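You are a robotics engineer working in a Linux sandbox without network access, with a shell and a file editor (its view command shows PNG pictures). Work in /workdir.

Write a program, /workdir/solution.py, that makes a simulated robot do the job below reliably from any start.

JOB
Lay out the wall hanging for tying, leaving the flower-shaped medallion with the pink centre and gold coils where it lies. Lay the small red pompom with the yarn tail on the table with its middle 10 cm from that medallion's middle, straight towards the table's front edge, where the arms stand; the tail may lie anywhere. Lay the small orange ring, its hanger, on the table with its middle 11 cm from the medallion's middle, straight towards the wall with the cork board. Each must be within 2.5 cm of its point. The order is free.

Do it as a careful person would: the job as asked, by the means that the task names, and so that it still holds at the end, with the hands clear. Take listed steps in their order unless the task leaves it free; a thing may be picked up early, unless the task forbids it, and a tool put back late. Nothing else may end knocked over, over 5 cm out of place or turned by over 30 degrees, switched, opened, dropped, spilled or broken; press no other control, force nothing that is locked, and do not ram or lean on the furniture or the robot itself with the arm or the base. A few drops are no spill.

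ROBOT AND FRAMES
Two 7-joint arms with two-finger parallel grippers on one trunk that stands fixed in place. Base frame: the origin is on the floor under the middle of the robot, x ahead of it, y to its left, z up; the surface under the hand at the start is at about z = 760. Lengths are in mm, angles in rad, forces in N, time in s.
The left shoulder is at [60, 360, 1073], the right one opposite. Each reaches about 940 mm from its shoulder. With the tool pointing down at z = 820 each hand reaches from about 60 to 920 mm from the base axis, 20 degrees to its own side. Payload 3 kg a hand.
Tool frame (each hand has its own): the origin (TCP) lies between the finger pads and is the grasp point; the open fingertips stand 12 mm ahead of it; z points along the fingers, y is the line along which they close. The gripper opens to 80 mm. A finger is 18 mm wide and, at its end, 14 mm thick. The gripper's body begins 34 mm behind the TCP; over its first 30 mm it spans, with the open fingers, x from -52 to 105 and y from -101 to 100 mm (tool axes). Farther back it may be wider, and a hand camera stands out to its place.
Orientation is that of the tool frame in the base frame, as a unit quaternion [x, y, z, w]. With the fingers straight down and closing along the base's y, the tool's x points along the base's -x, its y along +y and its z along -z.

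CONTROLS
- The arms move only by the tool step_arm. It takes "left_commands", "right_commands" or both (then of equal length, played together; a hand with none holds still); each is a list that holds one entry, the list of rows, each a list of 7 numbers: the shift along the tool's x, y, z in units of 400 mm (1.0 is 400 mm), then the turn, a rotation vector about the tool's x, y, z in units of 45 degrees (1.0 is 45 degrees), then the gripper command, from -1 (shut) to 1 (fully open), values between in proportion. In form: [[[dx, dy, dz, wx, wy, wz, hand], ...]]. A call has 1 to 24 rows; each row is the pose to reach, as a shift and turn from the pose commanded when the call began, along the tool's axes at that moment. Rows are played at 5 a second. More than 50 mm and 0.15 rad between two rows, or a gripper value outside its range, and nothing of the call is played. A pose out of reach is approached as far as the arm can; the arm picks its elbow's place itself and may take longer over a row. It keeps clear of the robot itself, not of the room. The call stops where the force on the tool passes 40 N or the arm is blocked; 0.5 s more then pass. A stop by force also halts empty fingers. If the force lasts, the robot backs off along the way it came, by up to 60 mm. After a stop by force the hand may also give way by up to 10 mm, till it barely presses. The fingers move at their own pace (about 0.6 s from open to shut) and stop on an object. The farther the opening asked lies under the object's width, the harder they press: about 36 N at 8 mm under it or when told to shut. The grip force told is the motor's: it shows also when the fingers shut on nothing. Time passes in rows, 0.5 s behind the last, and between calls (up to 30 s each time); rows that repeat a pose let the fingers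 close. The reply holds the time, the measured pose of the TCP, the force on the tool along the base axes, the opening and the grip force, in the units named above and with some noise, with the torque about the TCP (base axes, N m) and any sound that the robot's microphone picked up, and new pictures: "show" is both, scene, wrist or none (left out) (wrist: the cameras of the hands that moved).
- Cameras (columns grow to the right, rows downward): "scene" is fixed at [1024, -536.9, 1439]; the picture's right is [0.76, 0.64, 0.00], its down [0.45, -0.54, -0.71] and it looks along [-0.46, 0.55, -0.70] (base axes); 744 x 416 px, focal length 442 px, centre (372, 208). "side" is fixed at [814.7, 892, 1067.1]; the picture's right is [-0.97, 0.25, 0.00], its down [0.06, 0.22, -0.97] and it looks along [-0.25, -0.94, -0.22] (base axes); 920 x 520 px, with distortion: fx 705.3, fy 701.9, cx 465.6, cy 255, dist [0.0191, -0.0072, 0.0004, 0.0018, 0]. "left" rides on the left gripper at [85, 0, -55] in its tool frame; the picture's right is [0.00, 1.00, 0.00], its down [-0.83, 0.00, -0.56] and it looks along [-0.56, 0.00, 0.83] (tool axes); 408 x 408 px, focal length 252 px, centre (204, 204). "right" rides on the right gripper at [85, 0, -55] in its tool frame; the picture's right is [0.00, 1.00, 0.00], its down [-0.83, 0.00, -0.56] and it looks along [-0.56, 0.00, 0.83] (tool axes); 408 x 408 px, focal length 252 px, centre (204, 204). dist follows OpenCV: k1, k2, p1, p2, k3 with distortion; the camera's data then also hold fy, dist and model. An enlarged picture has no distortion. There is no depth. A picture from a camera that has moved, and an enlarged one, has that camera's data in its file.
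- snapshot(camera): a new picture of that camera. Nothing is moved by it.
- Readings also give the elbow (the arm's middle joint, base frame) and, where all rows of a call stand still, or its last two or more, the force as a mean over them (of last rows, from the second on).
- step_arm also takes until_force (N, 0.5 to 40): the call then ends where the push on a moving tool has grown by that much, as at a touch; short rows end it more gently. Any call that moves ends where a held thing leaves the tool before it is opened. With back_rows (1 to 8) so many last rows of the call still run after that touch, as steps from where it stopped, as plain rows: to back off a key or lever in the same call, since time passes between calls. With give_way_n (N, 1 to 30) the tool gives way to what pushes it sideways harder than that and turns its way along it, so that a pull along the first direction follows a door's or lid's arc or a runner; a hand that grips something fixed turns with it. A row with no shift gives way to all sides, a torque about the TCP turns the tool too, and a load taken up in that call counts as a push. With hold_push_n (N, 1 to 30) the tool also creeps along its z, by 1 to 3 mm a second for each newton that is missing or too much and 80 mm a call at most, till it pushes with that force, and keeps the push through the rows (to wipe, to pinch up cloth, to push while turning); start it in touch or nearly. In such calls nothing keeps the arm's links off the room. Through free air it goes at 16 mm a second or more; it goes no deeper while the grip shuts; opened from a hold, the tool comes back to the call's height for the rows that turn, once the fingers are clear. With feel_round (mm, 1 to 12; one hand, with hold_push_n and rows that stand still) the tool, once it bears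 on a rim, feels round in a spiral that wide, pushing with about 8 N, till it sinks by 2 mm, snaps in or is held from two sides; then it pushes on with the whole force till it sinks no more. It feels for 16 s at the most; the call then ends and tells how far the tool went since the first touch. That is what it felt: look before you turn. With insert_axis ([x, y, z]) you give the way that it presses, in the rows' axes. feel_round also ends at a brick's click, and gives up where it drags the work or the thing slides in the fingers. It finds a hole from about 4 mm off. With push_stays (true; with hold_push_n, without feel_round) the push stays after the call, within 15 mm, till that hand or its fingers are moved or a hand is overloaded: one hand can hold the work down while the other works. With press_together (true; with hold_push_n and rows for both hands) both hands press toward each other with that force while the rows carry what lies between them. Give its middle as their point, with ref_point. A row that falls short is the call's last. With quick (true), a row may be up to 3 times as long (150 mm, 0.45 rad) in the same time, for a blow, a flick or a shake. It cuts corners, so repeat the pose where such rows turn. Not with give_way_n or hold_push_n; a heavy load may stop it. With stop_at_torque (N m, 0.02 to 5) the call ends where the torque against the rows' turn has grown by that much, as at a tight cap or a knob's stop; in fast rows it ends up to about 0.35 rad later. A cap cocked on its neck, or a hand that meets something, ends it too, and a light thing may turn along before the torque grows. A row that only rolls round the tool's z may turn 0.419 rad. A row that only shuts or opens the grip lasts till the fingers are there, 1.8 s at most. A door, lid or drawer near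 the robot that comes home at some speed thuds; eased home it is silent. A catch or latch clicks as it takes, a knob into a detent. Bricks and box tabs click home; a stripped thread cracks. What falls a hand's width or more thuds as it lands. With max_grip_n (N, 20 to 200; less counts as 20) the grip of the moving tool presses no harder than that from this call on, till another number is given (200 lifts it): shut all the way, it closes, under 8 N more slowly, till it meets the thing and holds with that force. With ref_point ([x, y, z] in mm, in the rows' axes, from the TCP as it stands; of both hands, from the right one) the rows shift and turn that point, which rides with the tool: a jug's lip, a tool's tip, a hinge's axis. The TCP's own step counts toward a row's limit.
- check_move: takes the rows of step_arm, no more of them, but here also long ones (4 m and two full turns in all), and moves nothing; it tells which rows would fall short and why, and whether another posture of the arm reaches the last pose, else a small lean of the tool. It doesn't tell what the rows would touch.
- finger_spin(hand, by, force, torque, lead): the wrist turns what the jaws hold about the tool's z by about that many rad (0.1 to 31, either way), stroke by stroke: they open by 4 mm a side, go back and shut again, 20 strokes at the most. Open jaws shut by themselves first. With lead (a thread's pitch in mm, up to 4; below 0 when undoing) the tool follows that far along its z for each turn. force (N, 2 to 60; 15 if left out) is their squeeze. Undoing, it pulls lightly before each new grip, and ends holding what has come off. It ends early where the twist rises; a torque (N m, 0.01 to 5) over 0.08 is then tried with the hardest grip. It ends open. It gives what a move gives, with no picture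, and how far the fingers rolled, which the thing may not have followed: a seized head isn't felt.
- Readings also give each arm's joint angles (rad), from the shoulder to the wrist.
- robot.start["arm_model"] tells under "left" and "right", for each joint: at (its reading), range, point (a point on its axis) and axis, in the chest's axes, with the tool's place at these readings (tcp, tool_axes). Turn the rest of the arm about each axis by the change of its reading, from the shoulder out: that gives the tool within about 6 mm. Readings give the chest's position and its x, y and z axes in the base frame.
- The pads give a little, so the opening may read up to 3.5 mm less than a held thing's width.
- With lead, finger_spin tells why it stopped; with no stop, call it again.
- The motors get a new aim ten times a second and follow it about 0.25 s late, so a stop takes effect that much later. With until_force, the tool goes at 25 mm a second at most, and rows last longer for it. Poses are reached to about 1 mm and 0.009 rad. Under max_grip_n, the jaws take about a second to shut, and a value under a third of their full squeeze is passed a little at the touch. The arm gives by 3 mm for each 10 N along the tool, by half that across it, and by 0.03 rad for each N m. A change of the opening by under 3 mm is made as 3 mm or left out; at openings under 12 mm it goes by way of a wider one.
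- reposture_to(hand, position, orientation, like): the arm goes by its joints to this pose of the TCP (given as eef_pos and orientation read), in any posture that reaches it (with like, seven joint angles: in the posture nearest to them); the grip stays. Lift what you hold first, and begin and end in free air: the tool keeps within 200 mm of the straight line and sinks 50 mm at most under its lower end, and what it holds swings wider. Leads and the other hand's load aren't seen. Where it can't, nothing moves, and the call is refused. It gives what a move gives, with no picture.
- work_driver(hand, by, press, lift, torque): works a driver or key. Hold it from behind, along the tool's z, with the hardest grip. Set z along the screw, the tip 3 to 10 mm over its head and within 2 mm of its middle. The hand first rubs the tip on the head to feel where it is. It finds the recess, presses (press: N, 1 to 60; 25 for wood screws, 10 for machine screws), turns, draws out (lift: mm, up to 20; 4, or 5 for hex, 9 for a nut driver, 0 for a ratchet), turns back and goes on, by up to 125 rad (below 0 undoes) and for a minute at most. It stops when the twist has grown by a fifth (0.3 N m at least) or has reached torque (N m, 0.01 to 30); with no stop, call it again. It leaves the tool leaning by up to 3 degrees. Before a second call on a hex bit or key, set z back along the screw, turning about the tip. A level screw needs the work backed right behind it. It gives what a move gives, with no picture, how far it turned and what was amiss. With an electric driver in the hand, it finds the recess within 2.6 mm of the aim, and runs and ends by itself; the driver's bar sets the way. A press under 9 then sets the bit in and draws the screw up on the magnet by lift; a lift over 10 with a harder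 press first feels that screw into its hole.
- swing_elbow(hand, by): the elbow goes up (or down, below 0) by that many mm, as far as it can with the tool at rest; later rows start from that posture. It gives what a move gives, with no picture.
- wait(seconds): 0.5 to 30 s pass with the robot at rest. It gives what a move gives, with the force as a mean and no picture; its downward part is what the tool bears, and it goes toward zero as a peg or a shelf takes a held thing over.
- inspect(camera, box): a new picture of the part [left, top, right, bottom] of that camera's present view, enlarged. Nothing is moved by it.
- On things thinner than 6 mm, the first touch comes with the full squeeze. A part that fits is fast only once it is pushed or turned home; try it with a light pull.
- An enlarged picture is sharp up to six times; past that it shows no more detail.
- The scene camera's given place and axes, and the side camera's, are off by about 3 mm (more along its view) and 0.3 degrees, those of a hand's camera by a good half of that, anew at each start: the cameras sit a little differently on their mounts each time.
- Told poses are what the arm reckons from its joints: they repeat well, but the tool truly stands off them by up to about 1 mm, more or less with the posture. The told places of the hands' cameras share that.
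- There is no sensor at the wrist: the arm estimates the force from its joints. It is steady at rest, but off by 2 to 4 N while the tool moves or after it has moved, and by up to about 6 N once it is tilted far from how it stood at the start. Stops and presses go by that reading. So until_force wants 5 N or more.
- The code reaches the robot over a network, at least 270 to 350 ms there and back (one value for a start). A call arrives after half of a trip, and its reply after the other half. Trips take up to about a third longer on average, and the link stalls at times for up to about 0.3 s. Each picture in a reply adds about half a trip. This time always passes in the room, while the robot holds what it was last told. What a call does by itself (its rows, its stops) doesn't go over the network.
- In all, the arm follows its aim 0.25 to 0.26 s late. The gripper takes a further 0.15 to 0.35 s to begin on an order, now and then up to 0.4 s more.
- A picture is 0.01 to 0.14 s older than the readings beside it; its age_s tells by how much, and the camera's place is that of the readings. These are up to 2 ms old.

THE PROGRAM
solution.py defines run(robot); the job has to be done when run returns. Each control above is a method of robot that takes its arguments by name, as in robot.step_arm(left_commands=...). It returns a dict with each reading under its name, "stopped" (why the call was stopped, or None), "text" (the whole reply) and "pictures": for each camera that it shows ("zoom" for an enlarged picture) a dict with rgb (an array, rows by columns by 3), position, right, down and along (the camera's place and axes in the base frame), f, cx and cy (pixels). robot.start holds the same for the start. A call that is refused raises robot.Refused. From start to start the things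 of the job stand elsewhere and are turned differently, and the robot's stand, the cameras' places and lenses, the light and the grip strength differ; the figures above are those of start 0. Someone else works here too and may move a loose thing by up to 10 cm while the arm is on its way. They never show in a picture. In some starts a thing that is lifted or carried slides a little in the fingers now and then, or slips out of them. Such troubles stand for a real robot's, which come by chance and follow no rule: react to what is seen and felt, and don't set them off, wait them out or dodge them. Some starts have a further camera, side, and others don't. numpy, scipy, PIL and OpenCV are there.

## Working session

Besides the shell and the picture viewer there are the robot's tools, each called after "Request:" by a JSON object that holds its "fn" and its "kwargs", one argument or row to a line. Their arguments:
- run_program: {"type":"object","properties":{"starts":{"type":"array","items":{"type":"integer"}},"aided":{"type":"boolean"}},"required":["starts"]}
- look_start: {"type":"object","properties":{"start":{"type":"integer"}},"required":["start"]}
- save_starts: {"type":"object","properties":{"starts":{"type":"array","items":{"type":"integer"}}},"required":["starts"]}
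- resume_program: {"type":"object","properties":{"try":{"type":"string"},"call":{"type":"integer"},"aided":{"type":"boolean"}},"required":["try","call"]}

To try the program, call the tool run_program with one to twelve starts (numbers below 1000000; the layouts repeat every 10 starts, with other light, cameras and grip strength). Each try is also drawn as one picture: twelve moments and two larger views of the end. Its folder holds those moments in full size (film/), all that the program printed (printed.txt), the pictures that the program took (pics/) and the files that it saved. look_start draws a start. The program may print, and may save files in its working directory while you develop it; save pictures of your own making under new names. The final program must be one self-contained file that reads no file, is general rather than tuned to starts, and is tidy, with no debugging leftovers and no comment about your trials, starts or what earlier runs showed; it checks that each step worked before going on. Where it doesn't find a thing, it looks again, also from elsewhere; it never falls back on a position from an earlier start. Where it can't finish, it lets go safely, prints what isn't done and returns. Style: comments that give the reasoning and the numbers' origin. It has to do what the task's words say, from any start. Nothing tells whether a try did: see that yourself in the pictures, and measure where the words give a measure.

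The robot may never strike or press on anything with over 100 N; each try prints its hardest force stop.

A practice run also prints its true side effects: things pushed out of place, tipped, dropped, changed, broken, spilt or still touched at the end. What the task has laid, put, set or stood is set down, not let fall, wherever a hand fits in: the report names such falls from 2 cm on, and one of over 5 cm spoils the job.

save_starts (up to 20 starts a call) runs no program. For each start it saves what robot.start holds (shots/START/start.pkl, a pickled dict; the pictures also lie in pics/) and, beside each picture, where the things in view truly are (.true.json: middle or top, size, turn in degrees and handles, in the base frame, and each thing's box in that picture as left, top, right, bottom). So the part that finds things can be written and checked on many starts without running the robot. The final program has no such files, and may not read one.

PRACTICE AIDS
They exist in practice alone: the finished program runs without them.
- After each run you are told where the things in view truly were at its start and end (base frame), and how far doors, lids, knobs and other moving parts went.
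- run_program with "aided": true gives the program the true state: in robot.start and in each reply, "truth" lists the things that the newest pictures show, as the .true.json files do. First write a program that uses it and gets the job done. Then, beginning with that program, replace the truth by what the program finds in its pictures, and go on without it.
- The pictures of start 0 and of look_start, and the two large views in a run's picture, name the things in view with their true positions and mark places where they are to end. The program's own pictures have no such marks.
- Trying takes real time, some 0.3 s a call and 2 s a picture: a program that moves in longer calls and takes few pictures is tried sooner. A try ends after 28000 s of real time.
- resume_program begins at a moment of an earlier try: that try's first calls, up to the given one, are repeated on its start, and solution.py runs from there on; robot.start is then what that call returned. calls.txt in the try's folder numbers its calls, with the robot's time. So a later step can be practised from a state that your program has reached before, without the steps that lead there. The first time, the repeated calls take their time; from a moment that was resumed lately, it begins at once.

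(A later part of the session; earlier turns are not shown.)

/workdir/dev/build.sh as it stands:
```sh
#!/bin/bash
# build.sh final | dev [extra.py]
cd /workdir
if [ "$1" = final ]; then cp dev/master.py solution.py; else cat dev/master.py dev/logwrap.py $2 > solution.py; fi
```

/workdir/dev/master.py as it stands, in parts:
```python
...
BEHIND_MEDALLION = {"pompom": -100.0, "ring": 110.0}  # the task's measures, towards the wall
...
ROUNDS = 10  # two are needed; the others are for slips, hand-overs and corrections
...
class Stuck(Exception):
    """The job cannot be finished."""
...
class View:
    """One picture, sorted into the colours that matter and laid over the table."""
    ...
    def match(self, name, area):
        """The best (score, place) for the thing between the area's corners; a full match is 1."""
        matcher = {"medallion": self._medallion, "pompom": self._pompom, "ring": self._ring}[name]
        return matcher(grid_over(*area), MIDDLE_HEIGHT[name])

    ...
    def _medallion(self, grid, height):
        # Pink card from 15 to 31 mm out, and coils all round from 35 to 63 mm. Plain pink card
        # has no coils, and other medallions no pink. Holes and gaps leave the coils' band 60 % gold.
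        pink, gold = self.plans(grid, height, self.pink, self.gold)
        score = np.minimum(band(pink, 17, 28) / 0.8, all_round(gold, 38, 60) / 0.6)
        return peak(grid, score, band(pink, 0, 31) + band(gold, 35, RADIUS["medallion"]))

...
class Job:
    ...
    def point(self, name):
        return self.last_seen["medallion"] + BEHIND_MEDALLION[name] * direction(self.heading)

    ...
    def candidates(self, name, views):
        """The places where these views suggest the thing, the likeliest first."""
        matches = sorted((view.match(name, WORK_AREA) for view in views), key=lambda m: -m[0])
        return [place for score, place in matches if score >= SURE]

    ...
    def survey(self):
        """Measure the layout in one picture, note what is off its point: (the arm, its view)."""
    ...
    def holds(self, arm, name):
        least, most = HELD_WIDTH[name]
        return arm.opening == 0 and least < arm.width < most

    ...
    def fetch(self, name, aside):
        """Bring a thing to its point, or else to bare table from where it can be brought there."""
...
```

```bash
cd /workdir && cat > dev/grasps.py <<'EOF'
import re,glob,sys,numpy as np
R={0:(575,-229),1:(663,33),2:(657,-127),3:(485,103),4:(608,-29),5:(621,-61),6:(479,-141),7:(642,-20),8:(627,10),9:(540,-87)}
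P={0:(654,16),1:(654,116),2:(604,-34),8:(654,66)}
for d in sorted(glob.glob(sys.argv[1])):
    s=int(d.split('start')[1]); L=s%10
    try: lines=open(d+'/log.txt').read().split('\n')
    except: continue
    prev=80; out=[]
    for l in lines:
        m=re.match(r'\s*(\d+) t\s*[\d.]+ (\w)\s+(\d+) \[(.*?)\].* w([\d.]+)',l)
        if not m: continue
        p=np.array(eval(m[4])); w=float(m[5])
        if m[3]=='3' and w<50 and prev>50:
            ref=R[L] if w>40 else P.get(L,(604,66))
            out.append(f"{'ring' if w>40 else 'pom'} d={np.round(p[:2]-ref,0)} z={p[2]} w={w}")
        prev=w
    print(d,*out,sep=' | ')
EOF
python dev/grasps.py 'runs/008_*'; python dev/grasps.py 'runs/011_*'; python dev/grasps.py 'runs/014_*'
```

```text
runs/008_start100 | pom d=[2. 1.] z=776.0 w=6.5 | ring d=[2. 1.] z=772.3 w=47.9
runs/008_start101 | pom d=[ 4. -1.] z=777.1 w=6.5 | ring d=[2. 1.] z=773.9 w=47.4
runs/008_start102 | pom d=[ 2. -2.] z=776.9 w=6.8 | ring d=[ 1. -1.] z=773.1 w=47.9
runs/008_start103 | pom d=[2. 1.] z=776.8 w=6.1 | ring d=[-0.  2.] z=774.3 w=47.2
runs/008_start104 | pom d=[1. 0.] z=776.3 w=6.4 | ring d=[-0.  0.] z=773.6 w=47.9
runs/008_start105 | pom d=[ 3. -2.] z=777.4 w=6.1 | ring d=[2. 1.] z=774.1 w=47.2
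runs/011_start106 | pom d=[3. 0.] z=776.4 w=6.6 | ring d=[-1.  1.] z=773.2 w=47.3 | ring d=[ 92. 113.] z=773.4 w=47.1
runs/011_start107 | pom d=[0. 2.] z=776.6 w=6.3 | ring d=[-1.  2.] z=772.5 w=47.9
runs/011_start109 | pom d=[ 1. -1.] z=775.7 w=6.4 | ring d=[-0.  0.] z=772.3 w=48.0
runs/011_start110 | pom d=[ 2. -3.] z=776.3 w=6.3 | ring d=[ 2. -0.] z=772.5 w=48.2
runs/011_start111 | pom d=[1. 1.] z=776.7 w=6.6 | ring d=[-1. -1.] z=772.8 w=47.6
runs/011_start112 | pom d=[ 4. -2.] z=776.3 w=6.1 | ring d=[2. 1.] z=773.0 w=48.2
runs/011_start113 | pom d=[ 1. -2.] z=776.3 w=6.7 | ring d=[ 2. -1.] z=772.4 w=47.5
runs/011_start114 | pom d=[ 3. -2.] z=776.3 w=6.2 | ring d=[2. 1.] z=772.7 w=47.9
runs/011_start115 | pom d=[ 1. -4.] z=776.4 w=6.2 | ring d=[ 1. -2.] z=774.1 w=47.0
runs/011_start118 | pom d=[ 4. -5.] z=776.0 w=8.0 | ring d=[3. 0.] z=772.9 w=47.9
runs/014_start200 | pom d=[ 4. -1.] z=775.9 w=6.2 | ring d=[0. 1.] z=772.8 w=48.3
runs/014_start201 | pom d=[ 5. -5.] z=776.8 w=5.8 | ring d=[ 4. -1.] z=772.7 w=47.6
runs/014_start202 | pom d=[ 1. -1.] z=776.6 w=6.5 | ring d=[-2.  0.] z=772.7 w=47.9
runs/014_start203 | pom d=[ 2. -2.] z=776.5 w=7.0 | ring d=[ 1. -1.] z=772.9 w=47.4
runs/014_start204 | pom d=[ 3. -2.] z=776.5 w=6.4 | ring d=[ 2. -2.] z=773.3 w=48.0
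runs/014_start205 | pom d=[ 2. -2.] z=776.5 w=6.5 | ring d=[0. 1.] z=772.7 w=47.6
runs/014_start206 | pom d=[ 4. -1.] z=775.5 w=6.1 | ring d=[1. 2.] z=772.9 w=47.4
runs/014_start207 | pom d=[ 2. -2.] z=776.4 w=6.4 | ring d=[ 4. -1.] z=773.4 w=47.6
runs/014_start208 | pom d=[ 2. -4.] z=776.1 w=6.0 | ring d=[ 1. -0.] z=773.0 w=48.0
runs/014_start209 | pom d=[ 0. -2.] z=776.4 w=6.4 | ring d=[ 1. -2.] z=773.3 w=48.1
runs/014_start210 | pom d=[ 3. -1.] z=776.2 w=6.5 | ring d=[2. 0.] z=772.9 w=48.2
runs/014_start216 | pom d=[ 1. -2.] z=776.5 w=6.5 | ring d=[ 1. -1.] z=773.0 w=47.3
```

```bash
cd /workdir && cat > dev/s3.py <<'EOF'


_do = Job.do
def do(self):
    views = self.views(self.robot.start)
    r = self.candidates("ring", views)[0]
    L = min({0:(575,-229),1:(663,33),2:(657,-127),3:(485,103),4:(608,-29),5:(621,-61),6:(479,-141),7:(642,-20),8:(627,10),9:(540,-87)}.items(), key=lambda kv: norm(r - kv[1]))[0]
    print("layout", L)
    if L == 8:
        BEHIND_MEDALLION["ring"] = 165.0
        _do(self)
        BEHIND_MEDALLION["ring"] = 110.0
        print("--- back")
        self.survey()
        self.fetch("ring", False)
        self.survey()
        return
    if L == 2:
        self.table = 750.0
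    _do(self)
Job.do = do
EOF
dev/build.sh dev dev/s3.py
```

```text
(no output)
```

Request:
{"fn": "run_program", "kwargs": {
  "starts": [138,142]
}}

```text
start 138: the program ran to its end; ended at 46 s after 15 calls; force stops 0; side effects: none; picture: runs/015_start138/film.png
truly, at the start (base frame, mm): pompom middle [654.0, 66.0, 775.0]; craft table top [705.0, 100.0, 760.0], turned -90.0 degrees; craft ring middle [627.0, 10.0, 764.0], turned -10.0 degrees; plain paper coil middle [575.0, 480.0, 764.0], turned 62.0 degrees; red yarn tail middle [696.0, 205.0, 765.0]; bangle medallion middle [730.0, 235.0, 765.0], turned -90.0 degrees; plain paper coil middle [630.0, 490.0, 764.0], turned -20.0 degrees; plain paper coil middle [605.0, 535.0, 764.0], turned -157.0 degrees; plain paper coil middle [695.0, 505.0, 764.0], turned 3.0 degrees; plain paper coil middle [680.0, 548.0, 764.0], turned -24.0 degrees; plain paper coil middle [730.0, 540.0, 764.0], turned -3.0 degrees; newspaper tube middle [666.0, 602.0, 763.0], turned 0.0 degrees; half-made medallion middle [621.0, -295.0, 765.0], turned -90.0 degrees; newspaper tube middle [671.0, 619.0, 763.0], turned 0.0 degrees
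truly, at the end (base frame, mm): pompom middle [626.0, 230.0, 776.0]; craft table top [705.0, 100.0, 760.0], turned -90.0 degrees; craft ring middle [627.0, 10.0, 764.0], turned -10.0 degrees; yarn trimming middle [737.0, 78.0, 761.0], turned -90.0 degrees; yarn trimming middle [780.0, 93.0, 761.0], turned -90.0 degrees; red yarn tail middle [681.0, 237.0, 765.0]; bangle medallion middle [730.0, 235.0, 765.0], turned -90.0 degrees; glass bangle middle [750.0, -260.0, 762.0], turned -25.0 degrees; half-made medallion middle [621.0, -295.0, 765.0], turned -90.0 degrees; green yarn tail middle [929.0, -8.0, 762.0]; pompom middle [951.0, 99.0, 776.0]; pompom middle [934.0, 175.0, 774.0]; gold paper coil middle [605.0, -415.0, 764.0], turned -42.0 degrees; card disc middle [835.0, -275.0, 760.0], turned -90.0 degrees; gold paper coil middle [585.0, -375.0, 764.0], turned -10.0 degrees; hot glue stick middle [750.0, -547.0, 864.0], slid to 0.0 (shut 0.0, open 55.0)
truly, parts that move: hot glue stick slides from 0 (shut) to 55 (open) mm: 0 at the start, 0 to 0 on the way, 0 at the end; glue gun switch slides from 0 (shut) to 7 (open) mm: 0 at the start, 0 to 0 on the way, 0 at the end
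layout 8
The pompom lies 6 mm from its point.
Not done: the ring (the ring's point is out of reach).

start 142: the program ran to its end; ended at 66 s after 24 calls; force stops 1, the hardest at 40 N; side effects: none; picture: runs/015_start142/film.png
truly, at the start (base frame, mm): pompom middle [604.0, -34.0, 775.0]; craft table top [655.0, 0.0, 760.0], turned -90.0 degrees; craft ring middle [657.0, -127.0, 764.0], turned 62.0 degrees; glass bangle middle [700.0, -360.0, 762.0], turned -25.0 degrees; half-made medallion middle [571.0, -395.0, 765.0], turned -90.0 degrees; card disc middle [785.0, -375.0, 760.0], turned -90.0 degrees; plain paper coil middle [525.0, 380.0, 764.0], turned 62.0 degrees; plain paper coil middle [580.0, 390.0, 764.0], turned -20.0 degrees; yarn trimming middle [687.0, -22.0, 761.0], turned -90.0 degrees; plain paper coil middle [645.0, 405.0, 764.0], turned 3.0 degrees; bangle medallion middle [679.0, 135.0, 765.0], turned -90.0 degrees; red yarn tail middle [646.0, 105.0, 765.0]; plain paper coil middle [555.0, 435.0, 764.0], turned -157.0 degrees; green yarn tail middle [879.0, -108.0, 762.0]; plain paper coil middle [630.0, 448.0, 764.0], turned -23.0 degrees; gold paper coil middle [535.0, -475.0, 764.0], turned -10.0 degrees
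truly, at the end (base frame, mm): pompom middle [574.0, 135.0, 775.0]; craft table top [655.0, 0.0, 760.0], turned -90.0 degrees; craft ring middle [790.0, 135.0, 764.0], turned 65.0 degrees; red yarn tail middle [633.0, 143.0, 765.0]; bangle medallion middle [679.0, 135.0, 765.0], turned -90.0 degrees; plain paper coil middle [580.0, 390.0, 764.0], turned -20.0 degrees; gold paper coil middle [535.0, -475.0, 764.0], turned -10.0 degrees; plain paper coil middle [525.0, 380.0, 764.0], turned 62.0 degrees; gold paper coil middle [555.0, -515.0, 764.0], turned -42.0 degrees; yellow yarn tail middle [863.0, 183.0, 762.0]; plain paper coil middle [645.0, 405.0, 764.0], turned 3.0 degrees; pompom middle [884.0, 75.0, 774.0]; plain paper coil middle [555.0, 435.0, 764.0], turned -157.0 degrees; plain paper coil middle [680.0, 440.0, 764.0], turned -3.0 degrees; plain paper coil middle [630.0, 448.0, 764.0], turned -23.0 degrees; pompom middle [901.0, -1.0, 776.0]
layout 2
The pompom lies 11 mm from its point.
The pompom lies 11 mm from its point.
The ring lies 6 mm from its point.
Done: the pompom and the ring lie on their points.
```

```bash
cd /workdir && cat runs/015_start138/log.txt | cut -c1-160 | sed -n 13,50p; echo; cat runs/015_start142/log.txt | cut -c1-170 | sed -n 12,36p
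```

```text
 12 t  39.9 l  4 [647.5, 234.2, 942.0] yaw 0 lean 0.2 F[-0.5, -0.6, -0.5] w80.0  wrist  
    >> The pompom lies 6 mm from its point.
 13 t  43.1 l 10 [626.8, 10.7, 882.7] yaw -32 lean 0.2 F[-1.4, 1.2, 0.1] w80.0  wrist  
    >> Not done: the ring (the ring's point is out of reach).
 14 t  44.8 l  3 [626.9, 11.0, 882.7] yaw -32 lean 0.3 F[-1.3, 1.3, 0.2] w80.0    
 15 t  46.0 l  2 [627.0, 11.1, 882.6] yaw -32 lean 0.3 F[-1.5, 0.3, 0.7] w80.0    

 11 t  32.6 l  3 [589.7, 135.4, 774.2] yaw -0 lean 0.0 F[-0.3, -0.7, 1.1] w51.8    
 12 t  35.2 l  9 [589.8, 136.2, 872.2] yaw -0 lean 0.0 F[0.0, -0.7, -0.9] w51.8    
 13 t  36.9 l  4 [609.9, 136.2, 931.9] yaw 0 lean 0.2 F[0.3, -0.3, 0.6] w79.7  wrist  
    >> The pompom lies 11 mm from its point.
 14 t  40.2 l 11 [672.3, -111.8, 871.3] yaw -38 lean 0.1 F[-0.6, -0.4, 0.0] w79.7  wrist  
 15 t  43.1 l  9 [661.7, -131.3, 807.5] yaw -3 lean 0.2 F[-0.9, -1.1, 0.5] w65.9  wrist  
 16 t  46.5 l 15 [666.8, -128.6, 773.1] yaw -3 lean 0.2 F[0.0, -1.3, 0.9] w65.9 U  stopped in row 12 (left hand): the force on the tool passed its limit at 40 N (the read
 17 t  47.7 l  2 [666.8, -128.4, 774.2] yaw -3 lean 0.2 F[0.5, -1.2, 0.2] w65.9    
 18 t  50.1 l  3 [666.8, -128.4, 774.2] yaw -3 lean 0.2 F[0.3, -0.9, -0.2] w47.4    
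 19 t  51.5 l  3 [666.5, -128.6, 783.2] yaw -3 lean 0.4 F[0.3, -0.9, -0.4] w47.4    
 20 t  57.2 l 24 [800.1, 134.9, 782.9] yaw -0 lean 0.0 F[-0.8, -0.6, -0.8] w47.4    
 21 t  59.1 l  7 [801.0, 134.5, 773.9] yaw -0 lean 0.0 F[-0.4, -0.9, 0.7] w47.4 U  stopped in row 5 (left hand): the force on the tool changed by as much as was asked; th
 22 t  60.8 l  3 [799.8, 134.2, 774.1] yaw -0 lean 0.0 F[-0.5, -0.4, 0.2] w57.3    
 23 t  63.4 l  9 [799.4, 134.2, 871.8] yaw -0 lean 0.0 F[0.1, -1.0, 0.3] w57.3    
 24 t  66.1 l  9 [609.6, 135.6, 932.0] yaw -0 lean 0.1 F[0.4, -0.2, -0.4] w80.0  wrist  
    >> The pompom lies 11 mm from its point.
    >> The ring lies 6 mm from its point.
    >> Done: the pompom and the ring lie on their points.
```

```bash
cd /workdir && sed -i 's/= 165.0/= 150.0/' dev/s3.py && dev/build.sh dev dev/s3.py
```

```text
(no output)
```

Request:
{"fn": "run_program", "kwargs": {
  "starts": [148]
}}

```text
start 148: the program ran to its end; ended at 99 s after 34 calls; force stops 0; side effects: none; picture: runs/016_start148/film.png
truly, at the start (base frame, mm): pompom middle [654.0, 66.0, 775.0]; craft table top [705.0, 100.0, 760.0], turned -90.0 degrees; craft ring middle [627.0, 10.0, 764.0], turned -10.0 degrees; plain paper coil middle [575.0, 480.0, 764.0], turned 62.0 degrees; red yarn tail middle [696.0, 205.0, 765.0]; plain paper coil middle [630.0, 490.0, 764.0], turned -20.0 degrees; bangle medallion middle [730.0, 235.0, 765.0], turned -90.0 degrees; half-made medallion middle [621.0, -295.0, 765.0], turned -90.0 degrees; plain paper coil middle [605.0, 535.0, 764.0], turned -157.0 degrees; plain paper coil middle [695.0, 505.0, 764.0], turned 3.0 degrees; gold paper coil middle [585.0, -375.0, 764.0], turned -10.0 degrees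; plain paper coil middle [680.0, 548.0, 764.0], turned -24.0 degrees; glass bangle middle [750.0, -260.0, 762.0], turned -25.0 degrees; yarn trimming middle [810.0, 41.0, 761.0], turned -90.0 degrees; plain paper coil middle [730.0, 540.0, 764.0], turned -3.0 degrees
truly, at the end (base frame, mm): pompom middle [625.0, 230.0, 775.0]; craft table top [705.0, 100.0, 760.0], turned -90.0 degrees; craft ring middle [839.0, 234.0, 764.0], turned -10.0 degrees; red yarn tail middle [681.0, 237.0, 765.0]; bangle medallion middle [730.0, 235.0, 765.0], turned -90.0 degrees; yarn trimming middle [810.0, 41.0, 761.0], turned -90.0 degrees; plain paper coil middle [575.0, 480.0, 764.0], turned 62.0 degrees; plain paper coil middle [630.0, 490.0, 764.0], turned -20.0 degrees; yellow yarn tail middle [914.0, 283.0, 762.0]; plain paper coil middle [695.0, 505.0, 764.0], turned 3.0 degrees; pompom middle [934.0, 175.0, 774.0]; plain paper coil middle [605.0, 535.0, 764.0], turned -157.0 degrees; plain paper coil middle [680.0, 548.0, 764.0], turned -24.0 degrees; plain paper coil middle [730.0, 540.0, 764.0], turned -3.0 degrees; pompom middle [951.0, 99.0, 776.0]; gold paper coil middle [605.0, -415.0, 764.0], turned -42.0 degrees
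truly, parts that move: hot glue stick slides from 0 (shut) to 55 (open) mm: 0 at the start, 0 to 0 on the way, 0 at the end
layout 8
The pompom lies 6 mm from its point.
The pompom lies 6 mm from its point.
The ring lies 2 mm from its point.
--- back
The pompom lies 6 mm from its point.
The ring lies 39 mm from its point.
The pompom lies 6 mm from its point.
The ring lies 1 mm from its point.
Done: the pompom and the ring lie on their points.
```

```bash
cd /workdir && cat runs/016_start148/log.txt | cut -c1-160 | sed -n 13,50p
```

```text
 12 t  39.6 l  4 [646.5, 234.2, 942.2] yaw -0 lean 0.4 F[0.3, -2.3, 2.3] w79.5  wrist  
    >> The pompom lies 6 mm from its point.
 13 t  42.8 l 10 [629.2, 7.3, 880.8] yaw -32 lean 0.5 F[-1.1, 1.7, 1.3] w79.5  wrist  
 14 t  45.5 l  8 [625.6, 10.4, 817.4] yaw -2 lean 0.5 F[-0.2, -2.7, 1.3] w65.5  wrist  
 15 t  49.7 l 15 [625.3, 9.4, 772.1] yaw -2 lean 0.3 F[0.5, -2.5, 1.2] w65.5 U   
 16 t  51.8 l  3 [625.2, 9.5, 772.1] yaw -2 lean 0.3 F[0.1, -2.5, 0.9] w48.0    
 17 t  53.7 l  5 [625.2, 9.8, 793.6] yaw -2 lean 0.3 F[-1.8, -2.4, -1.4] w48.0    
 18 t  57.4 l 14 [750.2, 122.4, 792.1] yaw -1 lean 0.2 F[-1.5, -2.0, 0.5] w48.0    
 19 t  61.2 l 14 [875.3, 233.2, 794.2] yaw 0 lean 10.6 F[-1.2, -2.1, -0.6] w48.0    
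 20 t  63.7 l  8 [875.3, 233.1, 776.2] yaw 0 lean 11.3 F[0.6, -1.7, 3.1] w48.0 U   
 21 t  65.6 l  3 [875.4, 233.1, 775.3] yaw 0 lean 11.3 F[0.0, -1.4, 2.0] w57.0    
 22 t  68.5 l 10 [875.5, 233.1, 883.5] yaw 0 lean 9.3 F[-2.6, -0.9, -1.1] w57.0    
 23 t  71.7 l 11 [647.5, 233.6, 942.7] yaw 0 lean 0.3 F[0.5, -1.0, 0.6] w80.0  wrist  
    >> The pompom lies 6 mm from its point.
    >> The ring lies 2 mm from its point.
    >> --- back
 24 t  73.2 l  2 [647.8, 234.8, 942.6] yaw 0 lean 0.3 F[0.8, -0.9, 0.1] w80.0  wrist  
    >> The pompom lies 6 mm from its point.
    >> The ring lies 39 mm from its point.
 25 t  76.6 l 11 [874.5, 232.1, 883.9] yaw -9 lean 8.9 F[-1.9, -0.8, 0.6] w80.0  wrist  
 26 t  78.6 l  4 [874.0, 231.7, 818.6] yaw 3 lean 9.9 F[-1.1, -0.6, -1.7] w65.8  wrist  
 27 t  82.8 l 15 [875.3, 231.6, 774.0] yaw 3 lean 12.1 F[-1.9, -1.5, 2.8] w65.8 U   
 28 t  84.9 l  3 [875.3, 231.6, 774.2] yaw 3 lean 12.1 F[-1.8, -1.6, 2.6] w48.0    
 29 t  86.8 l  5 [875.7, 231.8, 793.6] yaw 3 lean 10.8 F[-1.1, -0.2, -1.1] w48.0    
 30 t  88.9 l  6 [836.4, 233.3, 793.3] yaw 0 lean 0.3 F[1.7, -0.4, 1.4] w48.0    
 31 t  91.2 l  7 [837.0, 233.4, 774.5] yaw 0 lean 0.3 F[0.0, 0.0, 3.8] w47.8 U   
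 32 t  93.2 l  3 [837.2, 234.3, 773.5] yaw 0 lean 0.3 F[0.4, -1.6, 1.4] w56.8    
 33 t  96.0 l 10 [836.7, 233.7, 882.1] yaw 0 lean 0.3 F[-1.1, -0.9, -0.4] w56.8    
 34 t  98.8 l  9 [647.2, 234.5, 943.0] yaw -0 lean 0.2 F[3.2, -0.7, 0.4] w79.8  wrist  
    >> The pompom lies 6 mm from its point.
    >> The ring lies 1 mm from its point.
    >> Done: the pompom and the ring lie on their points.
```

```bash
cd /workdir && sed -n 1,60p dev/master.py; echo ...; sed -n 328,620p dev/master.py; awk 'length>100' dev/master.py | wc -l; python -m pyflakes dev/master.py 2>&1 | head
```

```text
"""Lay out a wall hanging: the red pompom in front of the pink medallion, the orange ring behind.

Every picture is redrawn as a plan of the table, where a thing is known by its colour and its
size in mm. Far cameras only suggest where to look; a hand's camera measures from close by.
The job is a loop: survey the layout, fetch one thing that is off its point, survey again. So a
thing that was moved by someone else, or that slipped, is simply fetched from where it now lies.

Lengths are in mm, angles in rad, forces in N. Places on the table are (x, y) in the base frame.
"""

import cv2
import numpy as np
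from numpy.linalg import norm
from scipy.spatial.transform import Rotation

# --- The job -----------------------------------------------------------------------------------
BEHIND_MEDALLION = {"pompom": -100.0, "ring": 110.0}  # the task's measures, towards the wall
GOOD_ENOUGH = 12.0  # half of the task's 25 mm; the other half is left for the camera's error
ROUNDS = 10  # two are needed; the others are for slips, hand-overs and corrections
NOMINAL_TABLE = 760.0  # the task's figure; the fingers feel for the table if grasps fail
WORK_AREA = ((200.0, -850.0), (1000.0, 850.0))  # corners of what the arms' 920 mm can cover

# --- The things: sizes as they lie on the table ------------------------------------------------
RADIUS = {"medallion": 63.0, "pompom": 21.0, "ring": 24.5}
MIDDLE_HEIGHT = {"medallion": 5.0, "pompom": 16.0, "ring": 3.7}
FLAT_HEIGHT = 10.0  # medallions, coils, bangles and rings are no higher than this

# --- Gripping ----------------------------------------------------------------------------------
FULLY_OPEN = 80.0
TIP_AHEAD = 12.0  # the fingertips stand this far ahead of the TCP
FINGER_WIDTH = 18.0
OPENING = {"pompom": 58.0, "ring": 66.0}  # the diameter and 8 mm a side for aiming errors
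RELEASE = {"pompom": 52.0, "ring": 57.0}  # 4 or 5 mm a side: too little for a thing to roll off
TIP_HEIGHT = {"pompom": 4.0, "ring": 0.8}  # over the table: well under the thing's widest part
HELD_WIDTH = {"pompom": (2.5, 38.0), "ring": (40.0, 54.0)}  # yarn squashes, the ring doesn't
SQUEEZE = 20.0  # the gentlest grip there is, and plenty for a few grams
TOUCH = 7.0  # a moving arm misjudges its force by up to 4 N

# --- Heights of the fingertips over the table --------------------------------------------------
SEARCH_HEIGHT = 260.0  # over everything on the table; the camera takes in 0.5 m
SURVEY_HEIGHT = 170.0  # the whole layout, 250 mm long, fits into one picture
LOOK_HEIGHT = 110.0  # a thing and the room for the fingers round it are seen, fingers not in it
HOVER_HEIGHT = 45.0  # just over a pompom, for a last look

# --- Motion: the longest step of a row, at five rows a second ----------------------------------
FAST, CARRY, CAREFUL, CREEP = 40.0, 20.0, 5.0, 1.2
TURN_STEP = 0.12  # a row may turn by 0.15
CALL_ROWS = 23  # a call takes 24 rows, and the last repeats the pose for the arm to settle
MAX_LEAN = np.radians(15)  # leaning more brings the camera, 105 mm out, down on flat things

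CELL = 1.5  # a plan's resolution: a fifth of the ring's thickness
SURE = 0.35  # least score of a find: midway between a blurred true thing and its look-alikes


class Stuck(Exception):
    """The job cannot be finished."""


# ================================================================================================
# Seeing
...


# ================================================================================================
# The job
# ================================================================================================

class Job:
    def __init__(self, robot):
        self.robot = robot
        self.arms = [Arm(robot, "left"), Arm(robot, "right")]
        self.working = None  # the arm that is over the table; the other one is parked
        self.table, self.table_felt = NOMINAL_TABLE, False
        self.doubts = 0  # grasps that ended too high or empty: two suggest a wrong table height
        self.heading = 0.0  # from the front edge to the wall; the robot faces about that way
        self.last_seen = {}
        self.unfinished = list(BEHIND_MEDALLION)

    def do(self):
        views = self.views(self.robot.start)
        length, heading = max(view.front_edge() for view in views)
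        if length > 350:  # longer than any straight part of an arm
            self.heading = heading
        for name in RADIUS:
            places = self.candidates(name, views)
            if places:
                self.last_seen[name] = places[0]

        for _ in range(ROUNDS):
            self.survey()
            if not self.unfinished:
                return
            # A thing that lies on the other's point goes first; if both do, one is put aside.
            free = [name for name in self.unfinished if not self.point_taken(name)]
            self.fetch((free or self.unfinished)[0], aside=not free)
        self.survey()
        if self.unfinished:
            raise Stuck("it did not come to lie on its point")

    def point(self, name):
        return self.last_seen["medallion"] + BEHIND_MEDALLION[name] * direction(self.heading)

    def point_taken(self, name):
        """Whether the other thing lies where this one and its open fingers have to go."""
        other = "ring" if name == "pompom" else "pompom"
        room = OPENING[name] / 2 + FINGER_WIDTH + RADIUS[other]
        return other in self.last_seen and norm(self.last_seen[other] - self.point(name)) < room

    def over(self, place, height):
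        return np.array([*place, self.table + height])

    # --- The arms --------------------------------------------------------------------------------

    def nearest_arm(self, place):
        return min(self.arms, key=lambda arm: arm.distance(place))

    def arm_for(self, place):
        """The arm on the medallion's side if it gets there upright, else the nearer one."""
        arm = self.nearest_arm(self.last_seen.get("medallion", place))
        upright = arm.lean_for(self.over(place, 0), arm.bearing(place)) == 0
        return arm if upright else self.nearest_arm(place)

    def go(self, arm, place, height, yaw, show="none"):
        """A move through free air, with the other arm parked on its own side."""
        if arm is not self.working:
            other = self.arms[arm is self.arms[0]]
            # Over the table's front, 200 mm outside its shoulder: clear of the other's reach.
            park = other.shoulder[:2] + [330, np.copysign(200, other.shoulder[1])]
            if not other.move(self.over(park, SEARCH_HEIGHT), yaw=other.bearing(park)):
                raise Stuck(f"the {other.side} arm cannot be moved out of the way")
            self.working = arm
        arm.move(self.over(place, height), yaw=yaw, show=show)
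        if arm.reply["stopped"]:
            raise Stuck(f"the {arm.side} arm met something: {arm.reply['stopped']}")

    def let_go(self, arm, opening):
        """Open only that far while down among the things, then rise and open fully."""
        arm.set_opening(opening)
        height = max(LOOK_HEIGHT, arm.tip[2] - self.table)
        if not arm.move(self.over(arm.tip[:2], height), step=CARRY):
            raise Stuck(f"the {arm.side} hand cannot rise from the table")
        arm.opening = FULLY_OPEN

    # --- Looking ---------------------------------------------------------------------------------

    def views(self, reply):
        return [View(picture, self.table) for picture in reply["pictures"].values()]

    def look(self, arm, place, height, yaw):
        self.go(arm, place, height, yaw, show="wrist")
        return View(arm.reply["pictures"][arm.side], self.table)

    def candidates(self, name, views):
        """The places where these views suggest the thing, the likeliest first."""
        matches = sorted((view.match(name, WORK_AREA) for view in views), key=lambda m: -m[0])
        return [place for score, place in matches if score >= SURE]

    def guesses(self, name):
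        """Where to look, taking ever more trouble: last place, fixed cameras, the whole table."""
        if name in self.last_seen:
            yield self.last_seen.pop(name)
        for camera in ("scene", "side"):
            if camera in self.robot.start["pictures"]:
                yield from self.candidates(name, self.views(self.robot.snapshot(camera=camera)))
        # The pictures of this sweep overlap, and the moving arms uncover the scene camera's view.
        for x, y in ((520, 450), (520, 150), (340, 150), (340, 450),
                     (520, -450), (520, -150), (340, -150), (340, -450)):
            place = np.array([x, y], float)
            arm = self.nearest_arm(place)
            self.go(arm, place, SEARCH_HEIGHT, 0.0, show="both")
            yield from self.candidates(name, self.views(arm.reply))

    def locate(self, name):
        """Find a thing and end right over it: (the arm, its view)."""
        for place in self.guesses(name):
            for _ in range(3):  # follow it if it lies off the middle of the picture
                arm = self.arm_for(place)
                if arm.lean_for(self.over(place, 0), arm.bearing(place)) > MAX_LEAN:
                    break
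                view = self.look(arm, place, LOOK_HEIGHT, arm.bearing(place))
                aimed_at, place = place, view.find(name, place)
                if place is None:
                    break
                if norm(place - aimed_at) < 30:
                    self.last_seen[name] = place
                    return arm, view
        raise Stuck(f"the {name} is not to be seen within the arms' reach")

    def survey(self):
        """Measure the layout in one picture, note what is off its point: (the arm, its view)."""
        for _ in range(4):
            if "medallion" not in self.last_seen:
                self.locate("medallion")
            expected = self.last_seen.pop("medallion")
            arm = self.nearest_arm(expected)
            # The camera looks ahead: from 80 mm before the medallion it has it in the middle.
            view = self.look(arm, expected - 80 * direction(self.heading), SURVEY_HEIGHT,
                             self.heading)
            medallion = view.find("medallion", expected)
            if medallion is not None:
                self.last_seen["medallion"] = medallion
                if norm(medallion - expected) < 30:
                    break
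        else:
            raise Stuck("the medallion cannot be measured")

        self.unfinished = []
        for name in BEHIND_MEDALLION:
            place = view.find(name, medallion)
            if place is not None:
                self.last_seen[name] = place
                print(f"The {name} lies {norm(place - self.point(name)):.0f} mm from its point.")
            if place is None or norm(place - self.point(name)) > GOOD_ENOUGH:
                self.unfinished.append(name)
        return arm, view

    # --- Choosing --------------------------------------------------------------------------------

    def bare_spot(self, view, near):
        """A place close to `near` with bare table all round it, as far as open fingers reach."""
        grid = grid_over(near - 170, near + 170)
        crowding = 1 - band(1 - view.clutter(grid), 0, 60)
        cost = crowding + norm(grid - near, axis=-1) / 5000  # 1 % of clutter weighs as 50 mm
        return grid[np.unravel_index(np.argmin(cost), cost.shape)]

    def free_yaw(self, arm, view, name, failed):
        """The yaw at which the open fingers come down farthest from the thing's neighbours."""
        place = self.last_seen[name]
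        grid = grid_over(place - 90, place + 90)
        clutter = view.clutter(grid)

        def cost(yaw):
            # A finger is 14 mm thick at its end and 22 mm at a pompom's height; what lies within
            # 12 mm of that counts too, and the less the farther off it is.
            along = abs((grid - place) @ direction(yaw))
            out = abs((grid - place) @ direction(yaw + np.pi / 2)) - OPENING[name] / 2
            weight = ramp(along - FINGER_WIDTH / 2, 12, 0) * ramp(out - 22, 12, 0) * (out > -2)
            covered = np.sum(weight * clutter) / np.sum(weight)
            repeated = sum(np.cos(yaw - old) ** 16 for old in failed)  # within about 20 degrees
            return (covered + 0.1 * repeated + 0.01 * abs(yaw - self.heading)
                    + 0.1 * arm.lean_for(self.over(place, 0), yaw))

        # Half a turn holds every grasp, and this half is within the last joint's range.
        return min(arm.bearing(place) + np.radians(np.arange(-90, 91, 6)), key=cost)

    def route(self, start, end):
        """The way from start to end, bent round the medallion so that nothing can fall on it."""
        centre = self.last_seen["medallion"]
        clear = RADIUS["medallion"] + RADIUS["ring"] + 12
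        clear = min(clear, norm(end - centre))
        points = np.array([start, end])
        for _ in range(4):  # each pass spreads the points evenly and pushes them out again
            way = np.r_[0, np.cumsum(norm(np.diff(points, axis=0), axis=1) + 1e-6)]
            points = resample(points, way, np.linspace(0, way[-1], 40))
            outward = points[1:] - centre + 1e-3
            points[1:] = centre + outward * np.maximum(1, clear / norm(outward, axis=1))[:, None]
        return points

    # --- Handling --------------------------------------------------------------------------------

    def feel_table(self):
        """Touch bare table with the fingertips: the ring, 7 mm high, needs its height to 2 mm."""
        arm, view = self.survey()
        spot = self.bare_spot(view, self.point("pompom") - 50 * direction(self.heading))
        self.go(arm, spot, HOVER_HEIGHT, self.heading)
        arm.move(self.over(spot, 15), step=CAREFUL, until_force=TOUCH)
        if not arm.reply["stopped"]:
            arm.move(self.over(spot, -HOVER_HEIGHT), step=CREEP, until_force=TOUCH)
        if not arm.reply["stopped"]:
            raise Stuck("the table is not where it should be")
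        self.table, self.table_felt = arm.tip[2], True
        self.let_go(arm, FULLY_OPEN)

    def holds(self, arm, name):
        least, most = HELD_WIDTH[name]
        return arm.opening == 0 and least < arm.width < most

    def grasp(self, arm, view, name, failed):
        """Come down round the thing and shut the fingers; True if it is then held."""
        place = self.last_seen[name]
        yaw = self.free_yaw(arm, view, name, failed)
        arm.opening = OPENING[name]
        last_look = self.look(arm, place, HOVER_HEIGHT, yaw).find(name, place)
        if last_look is not None:
            self.last_seen[name] = last_look
        if last_look is None or norm(last_look - place) > 10:  # more than two looks differ
            print(f"The {name} is no longer where it was.")
            return False

        aim = self.over(last_look, TIP_HEIGHT[name])
        if not arm.move(aim, step=CAREFUL, until_force=TOUCH):
            # A finger is on the table or on a neighbour: ease off, so that it drags nothing along.
            arm.move(arm.tip + [0, 0, 1.5], step=CAREFUL)
        if arm.tip[2] < self.table + FLAT_HEIGHT + 4:  # higher up it is on more than a flat thing
            arm.set_opening(0.0)
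        held = self.holds(arm, name)
        if not held or arm.tip[2] > aim[2] + 3:  # 1.5 mm of easing off, and the pose's error
            self.doubts += 1
        if not held:
            print(f"The fingers did not get the {name}.")
            failed.append(yaw)
        return held

    def carry(self, arm, name, target):
        """Carry the held thing to the target and set it on the table; False if it was lost."""
        route = self.route(arm.tip[:2], target)
        # Low, so that a slip is a short fall: 10 mm over flat things, or 8 mm over the pompom
        # if the fingers, 50 mm to each side, pass it.
        lift = FLAT_HEIGHT + 10
        if name != "pompom" and "pompom" in self.last_seen:
            if norm(route - self.last_seen["pompom"], axis=1).min() < RADIUS["pompom"] + 60:
                lift = 2 * MIDDLE_HEIGHT["pompom"] + 8
        path = [self.over(place, TIP_HEIGHT[name] + lift) for place in route]

        if not (arm.move(path[0], step=2 * CAREFUL) and self.holds(arm, name)):
            return False
        # Along the front edge, the fingers have room to open beside the medallion.
        if not (arm.move(*path[1:], yaw=self.heading, step=CARRY) and self.holds(arm, name)):
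            return False
        self.lower(arm, name)
        return self.holds(arm, name)

    def lower(self, arm, name):
        """Down to the table, or to a touch if the thing has slid in the fingers."""
        # 1 mm short of the grasp's height: pressed on the table, a thing springs aside when freed.
        arm.move(self.over(arm.tip[:2], TIP_HEIGHT[name] + 1), step=CAREFUL, until_force=TOUCH)

    def fetch(self, name, aside):
        """Bring a thing to its point, or else to bare table from where it can be brought there."""
        failed = []  # the yaws of the grasps that came to nothing
        for _ in range(4):
            if self.doubts >= 2 and not self.table_felt:
                self.feel_table()
            arm, view = self.locate(name)
            target = self.point(name)
            if aside or arm.lean_for(self.over(target, 0), self.heading) > MAX_LEAN:
                if not aside and arm is self.nearest_arm(self.last_seen["medallion"]):
                    raise Stuck(f"the {name}'s point is out of reach")
                # 480 mm ahead and between the shoulders, both arms are at ease.
                middle = np.array([480.0, 0.0])
                target = self.bare_spot(self.look(arm, middle, SURVEY_HEIGHT, 0.0), middle)
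                arm, view = self.locate(name)

            held = self.grasp(arm, view, name, failed)
            laid = held and self.carry(arm, name, target)
            if held:
                self.last_seen[name] = arm.tip[:2]
            if held and not laid:
                print(f"The {name} did not get there: {arm.reply['stopped'] or 'it was lost'}.")
                if self.holds(arm, name):
                    self.lower(arm, name)
            self.let_go(arm, RELEASE[name] if laid else OPENING[name])
            if laid:
                return
1
python3.13: No module named pyflakes
```

```bash
cd /workdir && ls runs/014_start200/pics; cat > dev/margins.py <<'EOF'
import sys,glob,json,numpy as np,importlib.util
from PIL import Image
spec=importlib.util.spec_from_file_location('m','/workdir/dev/master.py'); m=importlib.util.module_from_spec(spec); spec.loader.exec_module(m)
def load(f):
    j=json.load(open(f[:-4]+'.json')); j['rgb']=np.array(Image.open(f).convert('RGB')); return j
for pat in sys.argv[1:]:
  for d in sorted(glob.glob(pat)):
    fs=sorted(f for f in glob.glob(d+'/pics/*_left.png') if not f.split('/')[-1].startswith('000'))
    out=[]
    for f in fs:
        p=load(f); v=m.View(p,760.0); c=np.array(p['position'][:2])+[85,0]
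        z=p['position'][2]-760-67
        if z>150:
            out.append('S[%s]'%' '.join('%.2f'%v.match(n,(c-[100,180],c+[260,180]))[0] for n in ('medallion','pompom','ring')))
        else:
            out.append('%.2f'%max(v.match(n,(c-150,c+150))[0] for n in ('pompom','ring')))
    print(d[5:],*out)
EOF
cat runs/014_start200/pics/002_left.json; python dev/margins.py 'runs/011_*' 'runs/014_*'
```

```text
000_left.json
000_left.png
000_right.json
000_right.png
000_scene.json
000_scene.png
000_side.json
000_side.png
003_left.json
003_left.png
004_left.json
004_left.png
006_left.json
006_left.png
017_left.json
017_left.png
019_left.json
019_left.png
020_left.json
020_left.png
033_left.json
033_left.png
011_start106 S[1.06 0.00 0.00] 0.84 0.85 S[1.04 0.90 0.00] 0.92 0.95 0.90 0.94 S[1.05 0.87 0.87]
011_start107 S[1.07 0.00 0.00] 0.96 0.98 S[1.06 0.93 0.00] 0.81 0.83 S[1.07 0.91 0.80]
011_start109 S[1.06 0.00 0.00] 0.94 0.94 S[1.08 0.93 0.00] 0.81 0.89 S[1.05 0.93 0.82]
011_start110 S[1.05 0.00 0.00] 0.90 0.88 S[1.06 0.92 0.00] 0.90 0.96 S[1.05 0.93 0.86]
011_start111 S[1.05 0.00 0.00] 0.93 0.99 S[1.04 0.91 0.00] 0.77 0.83 S[1.04 0.91 0.72]
011_start112 S[1.07 0.00 0.00] 0.87 0.85 S[1.07 0.84 0.00] 0.87 0.93 S[1.07 0.85 0.91]
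011_start113 S[1.06 0.00 0.00] 0.95 0.91 S[1.05 0.94 0.00] 0.85 0.92 S[1.05 0.94 0.83]
011_start114 S[1.06 0.00 0.00] 0.85 0.89 S[1.06 0.89 0.00] 0.91 0.96 S[1.06 0.90 0.92]
011_start115 S[1.04 0.00 0.00] 0.88 0.92 S[1.05 0.92 0.00] 0.88 0.93 S[1.05 0.92 0.88]
011_start118 S[1.08 0.00 0.00] 0.87 0.84 S[1.07 0.90 0.00] 0.91 0.94 S[1.06 0.89 0.90]
014_start200 S[1.09 0.00 0.00] 0.87 0.83 S[1.10 0.90 0.00] 0.94 0.95 S[1.08 0.90 0.91]
014_start201 S[1.05 0.00 0.00] 0.92 0.86 S[1.07 0.95 0.00] 0.89 0.97 S[1.08 0.94 0.86]
014_start202 S[1.10 0.00 0.00] 0.91 0.86 S[1.08 0.91 0.00] 0.89 0.93 S[1.09 0.90 0.89]
014_start203 S[1.05 0.00 0.00] 0.91 0.92 S[1.06 0.93 0.00] 0.84 0.93 S[1.06 0.92 0.89]
014_start204 S[1.07 0.00 0.00] 0.83 0.88 S[1.08 0.84 0.00] 0.88 0.93 S[1.07 0.87 0.91]
014_start205 S[1.04 0.00 0.00] 0.84 0.87 S[1.05 0.87 0.00] 0.90 0.97 S[1.05 0.89 0.91]
014_start206 S[1.07 0.00 0.00] 0.91 0.94 S[1.06 0.93 0.00] 0.86 0.89 S[1.06 0.94 0.84]
014_start207 S[1.06 0.00 0.00] 0.95 0.97 S[1.06 0.96 0.00] 0.81 0.86 S[1.07 0.97 0.88]
014_start208 S[1.08 0.00 0.00] 0.89 0.83 S[1.08 0.89 0.00] 0.89 0.94 S[1.06 0.93 0.89]
014_start209 S[1.07 0.00 0.00] 0.92 0.93 S[1.09 0.94 0.00] 0.85 0.93 S[1.08 0.96 0.84]
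014_start210 S[1.06 0.00 0.00] 0.89 0.91 S[1.07 0.92 0.00] 0.87 0.93 S[1.07 0.90 0.88]
014_start216 S[1.03 0.00 0.00] 0.98 0.96 S[1.06 0.94 0.00] 0.86 0.91 S[1.06 0.93 0.83]cat: runs/014_start200/pics/002_left.json: No such file or directory
```

```bash
cd /workdir && python - <<'EOF'
p='dev/master.py'
s=open(p).read()
def rep(a,b):
    global s
    assert s.count(a)==1,(s.count(a),a)
    s=s.replace(a,b)
rep('''# 4 or 5 mm a side: too little for a thing to roll off''','''# 4 or 5 mm a side: all that a freed thing can shift''')
rep('''# more than two looks differ''','''# too much for a camera error''')
rep('''        # Pink card from 15 to 31 mm out, and coils all round from 35 to 63 mm. Plain pink card
        # has no coils, and other medallions no pink. Holes and gaps leave the coils' band 60 % gold.
''','''        # Pink card from 15 to 31 mm out, and coils all round from 35 to 63 mm. Plain pink card
        # has no coils, and other medallions no pink. Gaps leave the coils' band 60 % gold.
''')
rep('''    def do(self):
''','''    def do(self):
        """Survey and fetch until both things are seen on their points."""
''')
rep('''    def point(self, name):
''','''    def point(self, name):
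        """Where the thing is to lie."""
''')
rep('''    def holds(self, arm, name):
''','''    def holds(self, arm, name):
        """Told to shut, the fingers stay as far apart as this thing keeps them."""
''')
rep('''class Job:
    def __init__''','''class Job:
    """What is known of the table, and the steps that change it."""

    def __init__''')
rep('''            raise Stuck("it did not come to lie on its point")''','''            raise Stuck(f"still off the point after {ROUNDS} rounds")''')
open(p,'w').write(s)
EOF
awk 'length>100' dev/master.py; dev/build.sh final && python -c "import solution" && grep -n -i -E "open\(|truth|start [0-9]|trial|debug|imwrite|pickle" solution.py; wc -l solution.py; md5sum solution.py dev/master.py
```

```text
648 solution.py
969dd8890fe842f76c157179dab15ec8  solution.py
969dd8890fe842f76c157179dab15ec8  dev/master.py
```

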